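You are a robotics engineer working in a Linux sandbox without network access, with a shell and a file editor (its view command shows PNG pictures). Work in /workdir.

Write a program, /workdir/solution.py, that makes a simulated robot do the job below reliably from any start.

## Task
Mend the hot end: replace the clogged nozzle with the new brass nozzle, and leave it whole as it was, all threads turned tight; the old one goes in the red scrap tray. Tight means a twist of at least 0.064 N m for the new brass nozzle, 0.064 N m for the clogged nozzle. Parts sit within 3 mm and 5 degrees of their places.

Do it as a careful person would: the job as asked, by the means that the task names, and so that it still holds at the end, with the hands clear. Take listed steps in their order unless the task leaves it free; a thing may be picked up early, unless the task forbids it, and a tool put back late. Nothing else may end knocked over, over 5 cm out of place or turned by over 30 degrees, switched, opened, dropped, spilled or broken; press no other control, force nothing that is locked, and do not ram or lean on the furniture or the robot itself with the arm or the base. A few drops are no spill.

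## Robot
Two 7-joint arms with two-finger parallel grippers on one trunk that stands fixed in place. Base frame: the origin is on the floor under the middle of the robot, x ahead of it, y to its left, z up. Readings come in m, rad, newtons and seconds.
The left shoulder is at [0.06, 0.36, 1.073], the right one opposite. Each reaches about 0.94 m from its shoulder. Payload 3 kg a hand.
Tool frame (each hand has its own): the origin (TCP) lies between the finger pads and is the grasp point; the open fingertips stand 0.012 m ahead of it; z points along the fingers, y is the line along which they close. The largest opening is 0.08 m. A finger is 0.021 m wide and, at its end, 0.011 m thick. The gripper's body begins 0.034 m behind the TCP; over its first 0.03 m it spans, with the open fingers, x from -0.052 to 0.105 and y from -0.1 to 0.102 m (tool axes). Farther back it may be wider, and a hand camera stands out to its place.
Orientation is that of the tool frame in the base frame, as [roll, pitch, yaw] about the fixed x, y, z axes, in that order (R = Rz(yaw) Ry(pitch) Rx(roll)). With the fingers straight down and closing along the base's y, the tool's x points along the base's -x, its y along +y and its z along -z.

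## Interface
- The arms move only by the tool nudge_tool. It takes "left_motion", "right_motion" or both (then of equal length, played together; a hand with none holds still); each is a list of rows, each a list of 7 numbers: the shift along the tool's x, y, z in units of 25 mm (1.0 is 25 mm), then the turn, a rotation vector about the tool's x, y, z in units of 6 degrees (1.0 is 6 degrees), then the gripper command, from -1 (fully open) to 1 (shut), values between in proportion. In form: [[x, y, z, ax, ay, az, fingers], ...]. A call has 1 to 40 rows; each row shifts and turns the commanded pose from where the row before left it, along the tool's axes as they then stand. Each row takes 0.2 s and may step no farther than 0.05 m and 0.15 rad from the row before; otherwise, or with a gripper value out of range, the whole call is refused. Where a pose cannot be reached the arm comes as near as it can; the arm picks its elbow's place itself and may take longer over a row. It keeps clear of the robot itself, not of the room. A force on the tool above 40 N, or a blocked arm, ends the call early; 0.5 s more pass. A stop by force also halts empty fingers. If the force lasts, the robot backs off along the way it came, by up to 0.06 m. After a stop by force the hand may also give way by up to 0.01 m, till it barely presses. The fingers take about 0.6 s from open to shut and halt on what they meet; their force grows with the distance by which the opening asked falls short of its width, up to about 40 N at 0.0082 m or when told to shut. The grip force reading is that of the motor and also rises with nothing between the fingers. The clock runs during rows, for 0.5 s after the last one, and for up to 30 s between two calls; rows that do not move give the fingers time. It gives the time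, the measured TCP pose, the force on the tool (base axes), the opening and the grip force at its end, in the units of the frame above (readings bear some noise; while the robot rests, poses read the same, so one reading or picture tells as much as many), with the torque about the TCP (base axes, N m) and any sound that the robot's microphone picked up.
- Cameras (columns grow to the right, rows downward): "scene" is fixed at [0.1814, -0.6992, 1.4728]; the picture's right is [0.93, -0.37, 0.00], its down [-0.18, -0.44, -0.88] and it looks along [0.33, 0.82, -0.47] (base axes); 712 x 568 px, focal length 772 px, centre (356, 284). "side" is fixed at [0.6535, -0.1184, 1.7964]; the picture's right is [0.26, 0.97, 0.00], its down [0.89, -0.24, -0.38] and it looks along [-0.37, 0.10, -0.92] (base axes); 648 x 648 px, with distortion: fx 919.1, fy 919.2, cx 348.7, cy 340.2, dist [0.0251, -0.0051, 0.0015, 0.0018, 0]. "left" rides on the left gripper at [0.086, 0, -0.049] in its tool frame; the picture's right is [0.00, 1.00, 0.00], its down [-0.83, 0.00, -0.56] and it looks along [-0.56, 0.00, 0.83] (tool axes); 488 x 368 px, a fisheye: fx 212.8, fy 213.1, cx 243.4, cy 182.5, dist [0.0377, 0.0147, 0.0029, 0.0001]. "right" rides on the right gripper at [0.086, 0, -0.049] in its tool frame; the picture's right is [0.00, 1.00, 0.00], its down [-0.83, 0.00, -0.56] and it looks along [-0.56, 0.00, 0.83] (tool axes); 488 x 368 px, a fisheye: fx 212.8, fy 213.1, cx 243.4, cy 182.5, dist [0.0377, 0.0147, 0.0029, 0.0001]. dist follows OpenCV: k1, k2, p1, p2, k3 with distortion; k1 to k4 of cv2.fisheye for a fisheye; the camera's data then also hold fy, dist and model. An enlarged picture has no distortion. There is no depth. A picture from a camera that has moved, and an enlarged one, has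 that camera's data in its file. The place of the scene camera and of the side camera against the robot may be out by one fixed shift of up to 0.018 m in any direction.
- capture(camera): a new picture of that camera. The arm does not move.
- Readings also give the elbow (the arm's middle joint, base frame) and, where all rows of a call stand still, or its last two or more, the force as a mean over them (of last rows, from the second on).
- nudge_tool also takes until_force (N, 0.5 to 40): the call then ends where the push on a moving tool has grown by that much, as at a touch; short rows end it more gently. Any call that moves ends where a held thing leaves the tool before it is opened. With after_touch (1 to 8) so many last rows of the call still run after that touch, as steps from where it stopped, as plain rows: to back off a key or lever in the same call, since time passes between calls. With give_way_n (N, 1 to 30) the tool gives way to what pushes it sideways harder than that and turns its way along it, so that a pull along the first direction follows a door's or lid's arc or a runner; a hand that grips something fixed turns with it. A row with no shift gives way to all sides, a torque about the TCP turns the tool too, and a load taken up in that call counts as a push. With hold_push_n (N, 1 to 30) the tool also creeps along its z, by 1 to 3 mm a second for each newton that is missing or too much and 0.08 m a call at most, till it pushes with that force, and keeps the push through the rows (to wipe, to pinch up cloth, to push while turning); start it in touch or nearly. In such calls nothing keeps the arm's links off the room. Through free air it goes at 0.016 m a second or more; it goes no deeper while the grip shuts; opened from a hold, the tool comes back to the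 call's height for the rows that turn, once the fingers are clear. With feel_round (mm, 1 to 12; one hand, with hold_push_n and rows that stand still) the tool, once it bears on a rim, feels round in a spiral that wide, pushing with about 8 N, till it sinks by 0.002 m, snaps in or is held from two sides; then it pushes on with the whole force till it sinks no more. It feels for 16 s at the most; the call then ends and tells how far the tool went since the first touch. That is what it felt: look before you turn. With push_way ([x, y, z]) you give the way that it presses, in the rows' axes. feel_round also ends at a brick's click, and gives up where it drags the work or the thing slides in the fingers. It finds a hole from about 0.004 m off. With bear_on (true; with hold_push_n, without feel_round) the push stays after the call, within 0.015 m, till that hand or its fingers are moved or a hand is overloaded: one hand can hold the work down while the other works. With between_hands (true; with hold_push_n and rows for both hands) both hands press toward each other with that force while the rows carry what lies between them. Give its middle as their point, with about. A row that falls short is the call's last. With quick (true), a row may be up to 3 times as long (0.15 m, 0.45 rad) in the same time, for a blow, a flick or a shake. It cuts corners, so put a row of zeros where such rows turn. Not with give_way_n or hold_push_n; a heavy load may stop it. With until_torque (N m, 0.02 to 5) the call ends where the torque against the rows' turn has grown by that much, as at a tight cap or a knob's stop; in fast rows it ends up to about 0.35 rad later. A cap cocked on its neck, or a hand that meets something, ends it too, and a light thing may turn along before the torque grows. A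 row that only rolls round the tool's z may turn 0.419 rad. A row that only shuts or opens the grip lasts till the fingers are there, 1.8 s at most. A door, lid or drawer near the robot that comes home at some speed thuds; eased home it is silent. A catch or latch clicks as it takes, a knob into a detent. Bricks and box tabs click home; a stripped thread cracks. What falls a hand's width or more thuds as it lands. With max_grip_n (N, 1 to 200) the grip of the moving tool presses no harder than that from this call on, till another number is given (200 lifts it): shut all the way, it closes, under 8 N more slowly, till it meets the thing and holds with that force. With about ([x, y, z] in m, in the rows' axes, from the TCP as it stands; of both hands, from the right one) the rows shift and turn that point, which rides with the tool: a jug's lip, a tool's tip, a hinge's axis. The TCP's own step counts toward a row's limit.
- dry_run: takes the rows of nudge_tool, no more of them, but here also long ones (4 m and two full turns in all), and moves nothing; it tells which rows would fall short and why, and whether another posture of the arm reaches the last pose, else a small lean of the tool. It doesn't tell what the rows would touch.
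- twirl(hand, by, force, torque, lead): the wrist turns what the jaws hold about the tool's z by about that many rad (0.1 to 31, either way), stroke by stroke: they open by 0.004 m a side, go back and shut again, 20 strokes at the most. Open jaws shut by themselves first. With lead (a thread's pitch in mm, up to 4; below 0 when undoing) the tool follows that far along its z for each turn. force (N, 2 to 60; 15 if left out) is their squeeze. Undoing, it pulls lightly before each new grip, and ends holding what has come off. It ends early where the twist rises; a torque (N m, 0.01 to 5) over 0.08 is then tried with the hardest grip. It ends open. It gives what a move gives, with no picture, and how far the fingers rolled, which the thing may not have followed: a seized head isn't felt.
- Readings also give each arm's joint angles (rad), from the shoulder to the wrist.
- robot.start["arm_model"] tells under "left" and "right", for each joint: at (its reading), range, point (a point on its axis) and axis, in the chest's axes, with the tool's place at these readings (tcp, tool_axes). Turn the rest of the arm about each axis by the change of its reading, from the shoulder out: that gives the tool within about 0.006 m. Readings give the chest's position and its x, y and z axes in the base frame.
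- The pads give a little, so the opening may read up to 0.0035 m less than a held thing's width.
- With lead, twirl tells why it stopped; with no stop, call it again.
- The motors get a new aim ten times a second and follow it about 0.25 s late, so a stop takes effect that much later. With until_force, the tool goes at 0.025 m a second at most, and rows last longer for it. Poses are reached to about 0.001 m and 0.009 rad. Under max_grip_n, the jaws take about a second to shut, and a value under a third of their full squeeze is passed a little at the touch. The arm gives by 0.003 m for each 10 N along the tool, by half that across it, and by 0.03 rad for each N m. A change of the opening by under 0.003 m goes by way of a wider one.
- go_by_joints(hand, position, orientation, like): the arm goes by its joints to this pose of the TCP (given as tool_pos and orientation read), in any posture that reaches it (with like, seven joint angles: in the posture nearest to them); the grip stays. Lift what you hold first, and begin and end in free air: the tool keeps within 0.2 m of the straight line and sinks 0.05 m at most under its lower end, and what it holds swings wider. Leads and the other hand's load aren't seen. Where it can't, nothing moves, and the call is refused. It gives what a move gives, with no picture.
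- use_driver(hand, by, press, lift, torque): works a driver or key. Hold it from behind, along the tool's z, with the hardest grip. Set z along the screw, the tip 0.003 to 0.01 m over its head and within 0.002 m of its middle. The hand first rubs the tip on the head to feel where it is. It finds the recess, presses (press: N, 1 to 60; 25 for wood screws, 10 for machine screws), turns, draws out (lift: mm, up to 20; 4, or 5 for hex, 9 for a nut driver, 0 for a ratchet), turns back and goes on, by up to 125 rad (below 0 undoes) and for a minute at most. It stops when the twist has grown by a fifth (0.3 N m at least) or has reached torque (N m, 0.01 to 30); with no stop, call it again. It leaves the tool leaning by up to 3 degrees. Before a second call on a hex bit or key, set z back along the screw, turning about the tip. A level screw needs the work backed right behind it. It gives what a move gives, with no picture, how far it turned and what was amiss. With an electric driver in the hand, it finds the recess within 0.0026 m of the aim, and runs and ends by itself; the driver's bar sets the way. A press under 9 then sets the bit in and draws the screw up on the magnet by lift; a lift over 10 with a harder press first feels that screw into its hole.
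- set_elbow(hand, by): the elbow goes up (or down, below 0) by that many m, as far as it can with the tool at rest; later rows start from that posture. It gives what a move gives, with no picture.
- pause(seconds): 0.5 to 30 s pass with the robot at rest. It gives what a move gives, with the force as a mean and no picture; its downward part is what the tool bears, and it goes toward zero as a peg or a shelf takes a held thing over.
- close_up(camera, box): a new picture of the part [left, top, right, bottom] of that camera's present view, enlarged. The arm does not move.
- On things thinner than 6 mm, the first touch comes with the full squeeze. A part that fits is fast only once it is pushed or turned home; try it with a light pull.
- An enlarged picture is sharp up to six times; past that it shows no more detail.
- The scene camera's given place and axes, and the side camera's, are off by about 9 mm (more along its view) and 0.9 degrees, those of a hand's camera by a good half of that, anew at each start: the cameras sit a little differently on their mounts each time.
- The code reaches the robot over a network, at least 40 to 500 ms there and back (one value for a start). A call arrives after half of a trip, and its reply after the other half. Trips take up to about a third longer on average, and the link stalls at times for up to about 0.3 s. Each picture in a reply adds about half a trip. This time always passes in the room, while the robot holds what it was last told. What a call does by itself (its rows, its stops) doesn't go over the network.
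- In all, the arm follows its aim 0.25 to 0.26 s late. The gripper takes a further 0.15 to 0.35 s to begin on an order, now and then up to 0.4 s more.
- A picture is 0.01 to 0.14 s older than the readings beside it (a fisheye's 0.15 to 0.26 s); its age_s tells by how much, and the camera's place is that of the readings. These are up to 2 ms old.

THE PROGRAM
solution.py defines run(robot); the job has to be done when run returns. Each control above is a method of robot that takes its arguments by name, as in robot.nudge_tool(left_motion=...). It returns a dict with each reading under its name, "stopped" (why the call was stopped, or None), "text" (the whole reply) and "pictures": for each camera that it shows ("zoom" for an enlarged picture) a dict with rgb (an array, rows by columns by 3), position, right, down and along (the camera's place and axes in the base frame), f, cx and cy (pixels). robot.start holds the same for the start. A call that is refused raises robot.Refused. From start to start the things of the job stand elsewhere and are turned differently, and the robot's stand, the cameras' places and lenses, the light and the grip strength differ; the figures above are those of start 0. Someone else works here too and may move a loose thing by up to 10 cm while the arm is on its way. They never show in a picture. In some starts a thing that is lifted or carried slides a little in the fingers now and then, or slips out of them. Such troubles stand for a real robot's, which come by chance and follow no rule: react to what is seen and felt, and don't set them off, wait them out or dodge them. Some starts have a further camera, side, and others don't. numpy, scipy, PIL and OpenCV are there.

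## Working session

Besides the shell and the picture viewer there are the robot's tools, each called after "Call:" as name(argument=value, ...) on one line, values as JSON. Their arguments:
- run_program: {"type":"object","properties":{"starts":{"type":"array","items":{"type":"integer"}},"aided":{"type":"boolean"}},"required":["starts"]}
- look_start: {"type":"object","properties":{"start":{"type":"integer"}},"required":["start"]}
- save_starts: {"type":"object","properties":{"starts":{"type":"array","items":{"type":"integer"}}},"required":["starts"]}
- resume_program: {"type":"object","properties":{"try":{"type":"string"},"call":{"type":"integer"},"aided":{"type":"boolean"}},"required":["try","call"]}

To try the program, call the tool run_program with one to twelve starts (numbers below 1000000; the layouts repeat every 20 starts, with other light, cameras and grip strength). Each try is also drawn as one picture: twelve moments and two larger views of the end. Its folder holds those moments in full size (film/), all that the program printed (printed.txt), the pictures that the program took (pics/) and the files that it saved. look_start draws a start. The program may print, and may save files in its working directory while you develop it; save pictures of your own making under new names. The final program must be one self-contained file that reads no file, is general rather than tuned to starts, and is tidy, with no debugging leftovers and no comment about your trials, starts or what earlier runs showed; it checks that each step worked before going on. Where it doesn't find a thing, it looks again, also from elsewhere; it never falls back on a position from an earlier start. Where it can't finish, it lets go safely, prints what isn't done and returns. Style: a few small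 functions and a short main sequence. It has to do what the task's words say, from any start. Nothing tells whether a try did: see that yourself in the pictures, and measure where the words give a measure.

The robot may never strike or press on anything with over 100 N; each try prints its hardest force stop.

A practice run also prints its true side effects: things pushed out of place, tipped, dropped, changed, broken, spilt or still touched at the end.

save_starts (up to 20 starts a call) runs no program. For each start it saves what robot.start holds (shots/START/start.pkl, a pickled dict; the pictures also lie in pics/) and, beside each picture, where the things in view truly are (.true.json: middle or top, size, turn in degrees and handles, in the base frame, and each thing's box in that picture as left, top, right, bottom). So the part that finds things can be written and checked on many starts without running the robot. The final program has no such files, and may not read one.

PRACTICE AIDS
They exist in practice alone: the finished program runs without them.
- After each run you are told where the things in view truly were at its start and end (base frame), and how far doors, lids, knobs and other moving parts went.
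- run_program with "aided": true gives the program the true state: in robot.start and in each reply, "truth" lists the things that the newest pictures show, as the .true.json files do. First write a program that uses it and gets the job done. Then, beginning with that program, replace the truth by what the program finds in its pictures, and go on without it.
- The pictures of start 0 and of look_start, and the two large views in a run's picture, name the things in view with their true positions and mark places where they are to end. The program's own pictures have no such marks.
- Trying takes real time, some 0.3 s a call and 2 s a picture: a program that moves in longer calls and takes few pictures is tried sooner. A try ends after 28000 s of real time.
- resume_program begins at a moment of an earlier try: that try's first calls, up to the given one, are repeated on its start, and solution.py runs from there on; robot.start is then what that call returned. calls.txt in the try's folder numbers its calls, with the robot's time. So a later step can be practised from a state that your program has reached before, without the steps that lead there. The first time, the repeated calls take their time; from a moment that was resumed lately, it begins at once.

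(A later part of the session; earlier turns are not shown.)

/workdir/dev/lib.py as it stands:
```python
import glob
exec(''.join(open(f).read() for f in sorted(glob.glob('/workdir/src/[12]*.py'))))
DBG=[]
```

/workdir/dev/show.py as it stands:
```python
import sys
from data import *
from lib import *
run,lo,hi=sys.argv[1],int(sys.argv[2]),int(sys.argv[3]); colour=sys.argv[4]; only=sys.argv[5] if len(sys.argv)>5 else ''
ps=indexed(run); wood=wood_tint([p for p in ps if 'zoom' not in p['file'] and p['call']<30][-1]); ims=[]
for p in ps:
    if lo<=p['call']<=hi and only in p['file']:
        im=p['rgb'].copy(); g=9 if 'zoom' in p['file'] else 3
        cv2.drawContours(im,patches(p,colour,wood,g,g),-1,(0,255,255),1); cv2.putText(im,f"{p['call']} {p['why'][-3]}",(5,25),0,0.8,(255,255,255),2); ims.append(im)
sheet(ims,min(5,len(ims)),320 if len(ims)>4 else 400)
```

View /workdir/m.png

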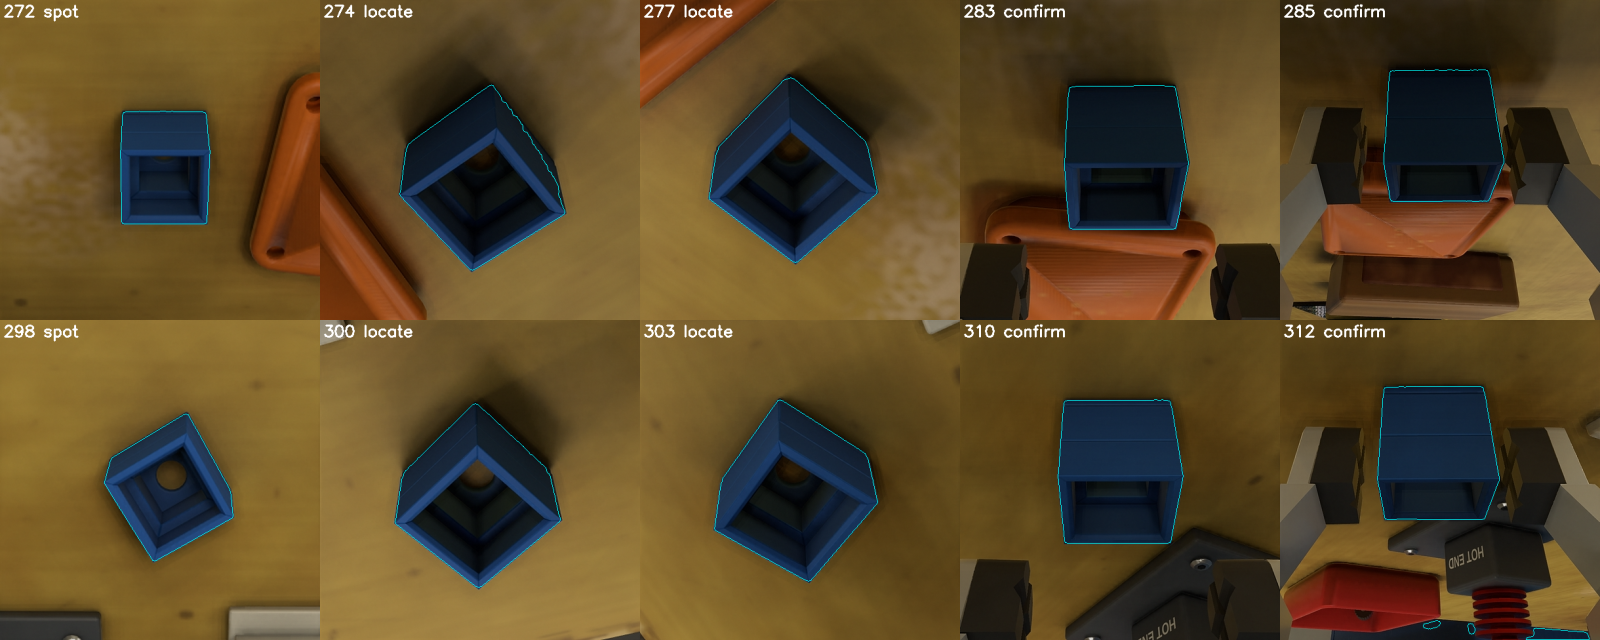

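```bash
cd /workdir; cut -c1-200 runs/022_start17/printed.txt | grep -a -A36 "DROPPED new" | grep -v "^ *[0-9]* dry"; cd dev; python3 show.py 022_start17 137 171 brass
```

```text
DROPPED new brass nozzle 0.47357495165573027 0.5630798554287089
Setback: test drop of new brass nozzle
137  357.0 nudge [0.2979 0.0262 1.1491] yaw -0 lean 0 w 0.0397  
      [139] rest1 new brass nozzle q 0.84 [0.2919 0.0267 0.9068] tilt 85 head -157 yaw -156.1 err [-0.1 -0.3 -0.2] (true tilt 94 yaw -64.0)
140  361.9 nudge [0.2925 0.0271 1.0122] yaw -9 lean 0 w 0.0397  
143  366.4 nudge [0.2918 0.027  1.0123] yaw 70 lean -0 w 0.0397  
      [145] rest2 new brass nozzle q 0.80 [0.2925 0.027  0.9064] tilt 92 head -156 yaw -156.0 err [ 0.5 -0.  -0.6] (true tilt 94 yaw -64.0)
147  372.7 nudge [0.2918 0.027  1.0123] yaw 70 lean -0 w 0.0299 {'max_grip_n': 200} 
148  374.1 nudge [0.2919 0.027  1.0157] yaw 70 lean -0 w 0.0299  
149  379.3 nudge [0.291  0.0263 1.0155] yaw 174 lean 40 w 0.0299  
150  381.0 nudge [0.2933 0.0275 0.9469] yaw 174 lean 40 w 0.0299  
      [151] fit new brass nozzle q 0.74 [0.2928 0.0272 0.9064] tilt 92 head -156 yaw -156.6 err [ 0.8  0.2 -0.6] (true tilt 94 yaw -64.0)
152  383.6 nudge [0.2925 0.0263 0.9177] yaw 174 lean 40 w 0.0299 {'until_force': 3} 
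153  385.1 nudge [0.2923 0.0275 0.9165] yaw 174 lean 40 w 0.0299  
      [154] fit new brass nozzle q 0.06 [0.2904 0.0279 0.9062] tilt 92 head -156 yaw -156.6 err [-1.6  0.9 -0.8] (true tilt 94 yaw -64.0)
Setback: the new brass nozzle has moved
155  388.1 nudge [0.2915 0.0284 1.0156] yaw 174 lean 40 w 0.0299  
156  395.1 nudge [0.292  0.0264 1.1493] yaw 0 lean 0 w 0.0299  
      [158] rest1 new brass nozzle q 0.83 [0.2917 0.0266 0.9072] tilt 85 head -158 yaw -157.6 err [-0.3 -0.4  0.2] (true tilt 94 yaw -64.0)
159  399.4 nudge [0.2917 0.0266 1.0132] yaw 27 lean -0 w 0.0299  
162  403.9 nudge [0.2923 0.0266 1.0117] yaw -53 lean -0 w 0.0299  
      [164] rest2 new brass nozzle q 0.81 [0.2928 0.0271 0.906 ] tilt 93 head -156 yaw -156.5 err [ 0.8  0.1 -1. ] (true tilt 94 yaw -64.0)
166  409.4 nudge [0.2923 0.0266 1.0117] yaw -53 lean -0 w 0.0368 {'max_grip_n': 200} 
167  410.9 nudge [0.2922 0.0266 1.0148] yaw -53 lean -0 w 0.0368  
168  418.5 nudge [0.2922 0.0261 1.0151] yaw 144 lean 40 w 0.0368  
169  420.2 nudge [0.2934 0.0283 0.9471] yaw 144 lean 40 w 0.0368  
      [170] fit new brass nozzle q 0.81 [0.293 0.027 0.906] tilt 93 head -156 yaw -157.2 err [ 1. -0. -1.] (true tilt 94 yaw -64.0)
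171  423.1 nudge [0.2933 0.0273 0.9219] yaw 144 lean 40 w 0.0368 {'until_force': 3} stopped in row 3 (right hand): the force on the tool changed by as much as was asked
Setback: something is in the way of the new brass nozzle
172  425.5 nudge [0.2926 0.0268 1.0144] yaw 144 lean 40 w 0.0368  
173  431.8 nudge [0.2924 0.0268 1.1499] yaw -0 lean -0 w 0.0368  
      [175] rest1 new brass nozzle q 0.81 [0.2918 0.0264 0.9073] tilt 85 head -157 yaw -156.1 err [-0.2 -0.6  0.3] (true tilt 94 yaw -64.0)
176  436.3 nudge [0.293  0.0258 1.0125] yaw 28 lean 0 w 0.0368  
179  440.8 nudge [0.2901 0.0274 1.0116] yaw -53 lean -0 w 0.0368  
      [181] rest2 new brass nozzle q 0.82 [0.2927 0.0271 0.906 ] tilt 92 head -156 yaw -157.4 err [ 0.7  0.1 -1. ] (true tilt 94 yaw -64.0)
183  446.4 nudge [0.2903 0.0269 1.0117] yaw -53 lean -0 w 0.0299 {'max_grip_n': 200} 
184  447.8 nudge [0.2903 0.0269 1.0154] yaw -53 lean -0 w 0.0299  
```

View /workdir/m.png

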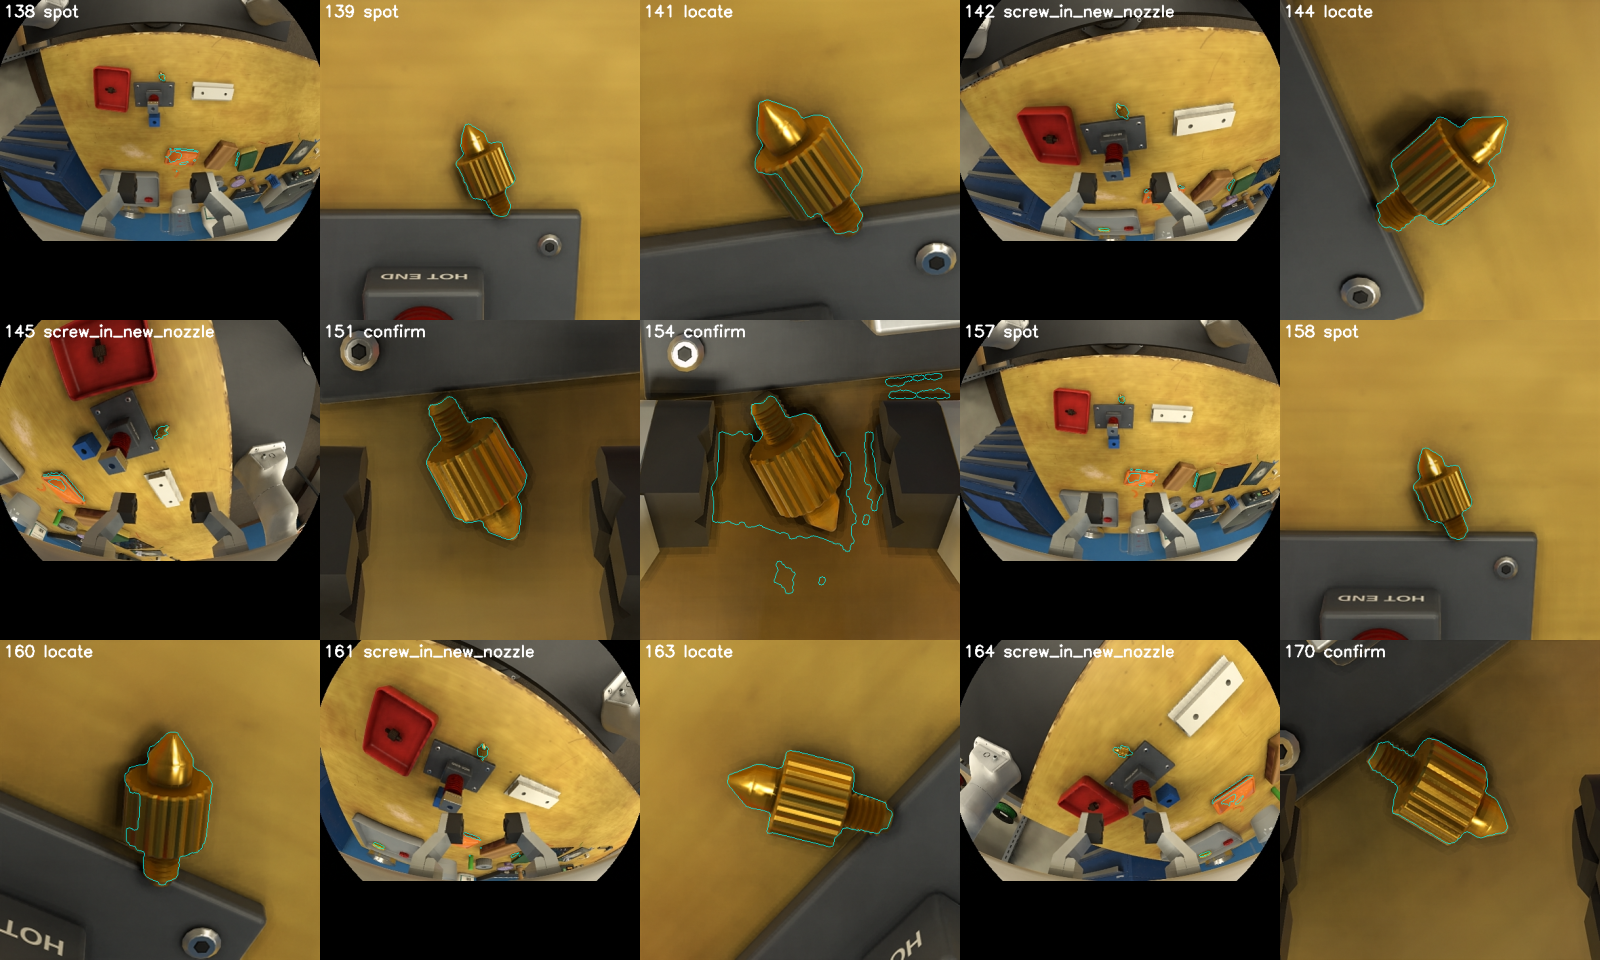

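```bash
cd /workdir; ls; wc -l src/*; cat src/10_geometry.py src/20_vision.py
```

```text
__pycache__
dev
m.png
m_scene0.png
m_scene1.png
pics
runs
shots
solution.py
src
start0
  132 src/10_geometry.py
  187 src/20_vision.py
  139 src/30_arm.py
  425 src/40_job.py
  883 total
"""Replace the hot end's clogged nozzle with the new brass one.

One arm does the work, guided by its hand camera. Parts are found by colour and placed by
fitting their shapes to the outlines seen; the camera's mount is calibrated on the sock first.
"""
import contextlib
import functools
import itertools
from collections import namedtuple

import cv2
import numpy as np
from scipy.optimize import least_squares
from scipy.spatial.transform import Rotation

UP = np.array([0.0, 0.0, 1.0])


class Setback(Exception):
    """A step went wrong in a way that another attempt may put right."""


# ---------------------------------------------------------------- geometry

class Pose:
    """A position p and axes R; `pose @ x` carries points or another pose out of its frame."""

    def __init__(self, p, R=np.eye(3)):
        self.p, self.R = np.array(p, float), R

    def __matmul__(self, other):
        if isinstance(other, Pose):
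            return Pose(self @ other.p, self.R @ other.R)
        return np.asarray(other) @ self.R.T + self.p

    def inverse(self):
        return Pose(-self.p @ self.R, self.R.T)

    def raised(self, height):
        return Pose(self.p + height * UP, self.R)


def turn(axis, angle):
    return Rotation.from_euler(axis, angle).as_matrix()


def rotation(vector):
    return Rotation.from_rotvec(vector).as_matrix()


def fingers_down(yaw, lean=0.0, roll=0.0):
    """Tool axes pointing down; a positive lean raises the camera's side."""
    return turn("z", yaw) @ np.diag([-1.0, 1.0, -1.0]) @ turn("y", lean) @ turn("x", roll)


def yaw_of(R):
    return np.arctan2(-R[0, 1], R[1, 1])


def bearing(vector):
    return np.arctan2(vector[1], vector[0])


def wrap(angle, middle=0.0):
    return (angle - middle + np.pi) % (2 * np.pi) - np.pi + middle


def at_height(p, z):
    return np.array([p[0], p[1], z])


def apart(p, q):
    """Horizontal distance."""
    return np.linalg.norm((p - q)[..., :2], axis=-1)


def box(size):
    return np.array(list(itertools.product((-0.5, 0.5), repeat=3))) * size


def grid(low, high, step):
    """Points that fill a box, about step apart."""
    ticks = [np.linspace(a, b, int(np.ceil((b - a) / step)) + 1) for a, b in zip(low, high)]
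    return np.array(list(itertools.product(*ticks)))


def rings(*profile, n=20):
    """Points on circles about z, each circle given as (radius, height)."""
    angles = np.linspace(0, 2 * np.pi, n, endpoint=False)
    return np.array([[r * np.cos(a), r * np.sin(a), z] for r, z in profile for a in angles])


# ---------------------------------------------------------------- the parts

# pieces: convex pieces about the part's middle, z up as it is mounted; spins: how many like
# positions it has about z; width: between the fingers; sure: the least match that counts as seen
Part = namedtuple("Part", "name colour pieces spins width sure")

NOZZLE_SHAPE = [rings((0.002, -0.0135), (0.0028, -0.0123), (0.0028, -0.0049)),
                rings((0.0069, -0.0049), (0.0069, 0.0061)),
                rings((0.0036, 0.0061), (0.0036, 0.0094), (0.0005, 0.0137))]
NEW = Part("new brass nozzle", "brass", NOZZLE_SHAPE, 24, 0.014, 0.45)
OLD = Part("clogged nozzle", "soot", NOZZLE_SHAPE, 24, 0.014, 0.3)
SOCK = Part("silicone sock", "blue", [box([0.0256, 0.0256, 0.0236])], 4, 0.026, 0.45)
TRAY = Part("scrap tray", "red", [box([0.098, 0.078, 0.022])], 2, 0.08, 0.35)

# the hot end, in heights above the middle of its seated sock
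BENCH_TOP, BLOCK_TOP, CLEAR = -0.072, -0.001, 0.028
NOZZLE_TIGHT, NOZZLE_LOOSE = 0.0035, 0.0075
BLOCK_AND_SINK = grid([-0.0105, -0.0105, BENCH_TOP], [0.0105, 0.0105, BLOCK_TOP], 0.006)
PITCH_MM = 1.0
# the twist asked for, call by call: weak fingers slip before the first; all are well over the 0.064 N m needed
TIGHTENING_NM = (0.13, 0.13, 0.13, 0.11, 0.1, 0.09, 0.09)


def points_of(part, pose):
    return pose @ np.vstack(part.pieces)


def spun(part, pose):
    """The poses, this one first, in which the part looks just the same."""
    return [Pose(pose.p, pose.R @ turn("z", k * 2 * np.pi / part.spins)) for k in range(part.spins)]


def spun_like(part, pose, R):
    return max(spun(part, pose), key=lambda like: np.sum(like.R * R))


def radius_of(part):
    return np.linalg.norm(np.vstack(part.pieces), axis=1).max()


# ---------------------------------------------------------------- seeing

class View:
    """A picture with its camera, whose mount is off by a shift and a turn in its own axes."""

    def __init__(self, picture, mount):
        self.picture = picture
        axes = np.array([picture["right"], picture["down"], picture["along"]]).T
        self.pose = Pose(picture["position"], axes) @ Pose(mount[:3], rotation(mount[3:]))
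        self.f = np.array([picture["f"], picture.get("fy", picture["f"])])
        self.centre = np.array([picture["cx"], picture["cy"]])
        self.size = np.array(picture["rgb"].shape[1::-1])
        self.fisheye = [*picture["dist"][::-1], 1] if picture.get("model") == "fisheye" else None

    def project(self, points):
        d = self.pose.inverse() @ points
        if not self.fisheye:
            return self.centre + self.f * d[..., :2] / d[..., 2:]
        r = np.linalg.norm(d[..., :2], axis=-1, keepdims=True) + 1e-12
        angle = np.arctan2(r, d[..., 2:])
        return self.centre + self.f * d[..., :2] / r * angle * np.polyval(self.fisheye, angle ** 2)

    def point(self, pixel, height):
        """Where the line of sight through a fisheye pixel comes down to a height."""
        q = (pixel - self.centre) / self.f
        angle = r = np.linalg.norm(q) + 1e-12
        for _ in range(6):
            angle = r / np.polyval(self.fisheye, angle ** 2)
        ray = self.pose.R @ [*(q / r * np.sin(angle)), np.cos(angle)]
        return self.pose.p + ray * (height - self.pose.p[2]) / min(ray[2], -1e-3)

    def pixel_size(self, point):
        return np.linalg.norm(point - self.pose.p) / self.f[0]

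    def sample(self, image, points):
        """The image's values at these points; zero outside the picture."""
        u, v = self.project(np.reshape(points, (1, -1, 3))).astype(np.float32).transpose(2, 0, 1)
        return cv2.remap(image.astype(np.float32), u, v, cv2.INTER_LINEAR)[0]


def tints(picture):
    """Per pixel, in logarithms: brightness, red over green, green over blue."""
    smooth = cv2.GaussianBlur(picture["rgb"].astype(np.float32), (0, 0), 0.8)
    red, green, blue = np.log(smooth + 6).transpose(2, 0, 1)
    return green, red - green, green - blue


def wood_tint(picture):
    """The bench top's two tints, from a picture that shows much of it."""
    _, warm, yellow = tints(picture)
    wood = (yellow > 0.5) & (warm > 0.05) & (warm < 0.5)
    return np.median(warm[wood]), np.median(yellow[wood])


def colour_mask(picture, colour, wood):
    light, warm, yellow = tints(picture)
    redder, yellower = warm - wood[0], yellow - wood[1]
    return {"blue": warm + yellow < -0.4,
            "red": (warm > 0.75) & (yellow < 0.45),
            "brass": (yellower > 0.24) & (np.abs(redder) < 0.6),
            "wood": (np.abs(yellower) < 0.3) & (np.abs(redder) < 0.18),
            "soot": (light < np.percentile(light, 90) - 1.05) & (warm + yellow > 0.25) & (warm < 0.85),
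            }[colour].astype(np.uint8)


def patches(picture, colour, wood, gap, thread):
    """The outlines of a colour's patches, less gaps and threads finer than so many pixels."""
    mask = colour_mask(picture, colour, wood)
    for operation, size in ((cv2.MORPH_CLOSE, gap), (cv2.MORPH_OPEN, thread)):
        kernel = cv2.getStructuringElement(cv2.MORPH_ELLIPSE, (int(size) // 2 * 2 + 1,) * 2)
        mask = cv2.morphologyEx(mask, operation, kernel)
    return [c[:, 0] for c in cv2.findContours(mask, cv2.RETR_EXTERNAL, cv2.CHAIN_APPROX_NONE)[0]]


def hull_of(pixels):
    return pixels[cv2.convexHull(pixels.astype(np.float32), returnPoints=False)[:, 0]]


def outside(pixels, corners):
    """How far pixels lie outside the convex hull of corners (negative: inside)."""
    hull = hull_of(corners)
    edges = np.roll(hull, -1, axis=0) - hull
    normals = edges[:, ::-1] * [1, -1] / np.linalg.norm(edges, axis=1, keepdims=True)
    return (pixels @ normals.T - (hull * normals).sum(axis=1)).max(axis=1)


class Sighting:
    """The outline of a part's colour that a view shows around a point."""

    def __init__(self, view, part, point, wood):
        self.view, self.part, self.scale = view, part, view.pixel_size(point)
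        radius, grain = radius_of(part) / self.scale, 0.0015 / self.scale
        near = [c for c in patches(view.picture, part.colour, wood, grain, grain)
                if np.linalg.norm(c.mean(axis=0) - view.project(point)) < 1.5 * radius
                and cv2.contourArea(c) > 0.08 * radius ** 2]
        if not near:
            raise Setback(f"the {part.name} is not where it was")
        middle = max(near, key=cv2.contourArea).mean(axis=0)
        edge = np.vstack([c for c in near if np.linalg.norm(c.mean(axis=0) - middle) < 0.7 * radius])
        self.hull = hull_of(edge).astype(np.float32)
        edge = edge[outside(edge, self.hull) * self.scale > -0.0012]  # highlights cut notches
        self.outline = edge[np.linspace(0, len(edge) - 1, 100).astype(int)]

    def misfit(self, pose, view=None):
        """The outline's distances from the part's silhouette, in units of 0.6 mm."""
        corners = [(view or self.view).project(pose @ piece) for piece in self.part.pieces]
        return np.min([outside(self.outline, c) for c in corners], axis=0) * self.scale / 0.0006

    def match(self, pose):
        """From 0 to 1: how well the part in this pose covers the patch and follows its outline."""
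        drawn = hull_of(self.view.project(points_of(self.part, pose))).astype(np.float32)
        shared = cv2.intersectConvexConvex(drawn, self.hull)[0]
        cover = shared / (cv2.contourArea(drawn) + cv2.contourArea(self.hull) - shared)
        tolerance = max(1, 2 * self.scale / 0.0006)
        return cover * np.mean(1 / (1 + (self.misfit(pose) / tolerance) ** 2))


def robust_fit(misfits, slack):
    """The changes that make the misfits least; slack tells how large each may well be."""
    spread = np.diag(slack)[:, np.array(slack) > 0]

    def residuals(x, bound):
        r = np.concatenate(misfits(spread @ x))
        return np.concatenate([r / np.sqrt(1 + np.abs(r) / bound + (r / bound / 3) ** 2), x])

    x = np.zeros(spread.shape[1])
    for bound in (5, 0.5):
        x = least_squares(residuals, x, args=(bound,), ftol=1e-3, max_nfev=20).x
    return spread @ x


def fit_pose(sightings, guess, slack, axes=np.eye(3)):
    """The pose that fits the sightings, and its mean match with them.

    slack holds three shifts along the axes and three turns about them.
    """
    def pose(d):
        return Pose(guess.p + axes @ d[:3], rotation(axes @ d[3:]) @ guess.R)

    found = pose(robust_fit(lambda d: [s.misfit(pose(d)) for s in sightings], slack))
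    return found, np.mean([s.match(found) for s in sightings])


def fit_resting(sightings, point, rise):
    """The best fit of a part that rests near point, in any attitude; rise is the height's slack."""
    part, shift = sightings[0].part, [0.02, 0.02, rise]
    if part.pieces is not NOZZLE_SHAPE:
        fits = [fit_pose(sightings, Pose(point, turn("z", a)), shift + [0.01, 0.01, 1])
                for a in np.arange(0, 2 * np.pi / part.spins, np.pi / 4)]
        return max(fits, key=lambda fit: fit[1])
    standing = fit_pose(sightings, Pose(point), shift + [0, 0, 0])
    if standing[1] > 0.85:
        return standing
    lying = [fit_pose(sightings, Pose(point, turn("z", a) @ turn("y", tilt)), shift + [0.3] * 3)
             for a in np.arange(6) * np.pi / 3 for tilt in (1.2, 1.9)]
    best = max(lying, key=lambda fit: fit[1])
    return best if best[1] > standing[1] + 0.08 else standing


def orient_sock(pose, view):
    """Turn a fitted box so that z points out of the sock's top, by what its upper face shows:
    the top's small hole, the wide opening, or a side with the dark seam next to the top."""
    across = np.linspace(-0.0122, 0.0122, 123)
    x, y = np.meshgrid(across, across)
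    face = pose @ np.stack([x, y, np.full_like(x, 0.0122)], axis=-1)
    shade = np.log(view.sample(view.picture["rgb"][..., 2], face) + 6).reshape(x.shape)
    border = np.maximum(np.abs(x), np.abs(y))
    hole, inner = np.median(shade[np.hypot(x, y) < 0.003]), shade[(border > 0.006) & (border < 0.0085)]
    if inner.std() > 0.12:
        return Pose(pose.p, pose.R @ turn("x", np.pi))
    if inner.mean() - hole > 0.3:
        return pose
    profiles = [np.rot90(shade, k)[20:-20].mean(axis=0)[-22:] for k in range(4)]
    seams = [(np.minimum(p[:-6], p[6:]) - p[3:-3]).max() for p in profiles]
    return Pose(pose.p, pose.R @ turn("z", np.argmax(seams) * np.pi / 2) @ turn("y", np.pi / 2))


def calibrate(sightings, guess):
    """The sock's pose and the camera mount's error that together fit all the sightings."""
    def pose(d):
        return Pose(guess.p + d[:3], turn("z", d[3]) @ guess.R)

    d = robust_fit(lambda d: [s.misfit(pose(d), View(s.view.picture, d[4:])) for s in sightings],
                   [0.02] * 3 + [0.3] + [0.004] * 3 + [0.007] * 3)
    return pose(d), d[4:]
```

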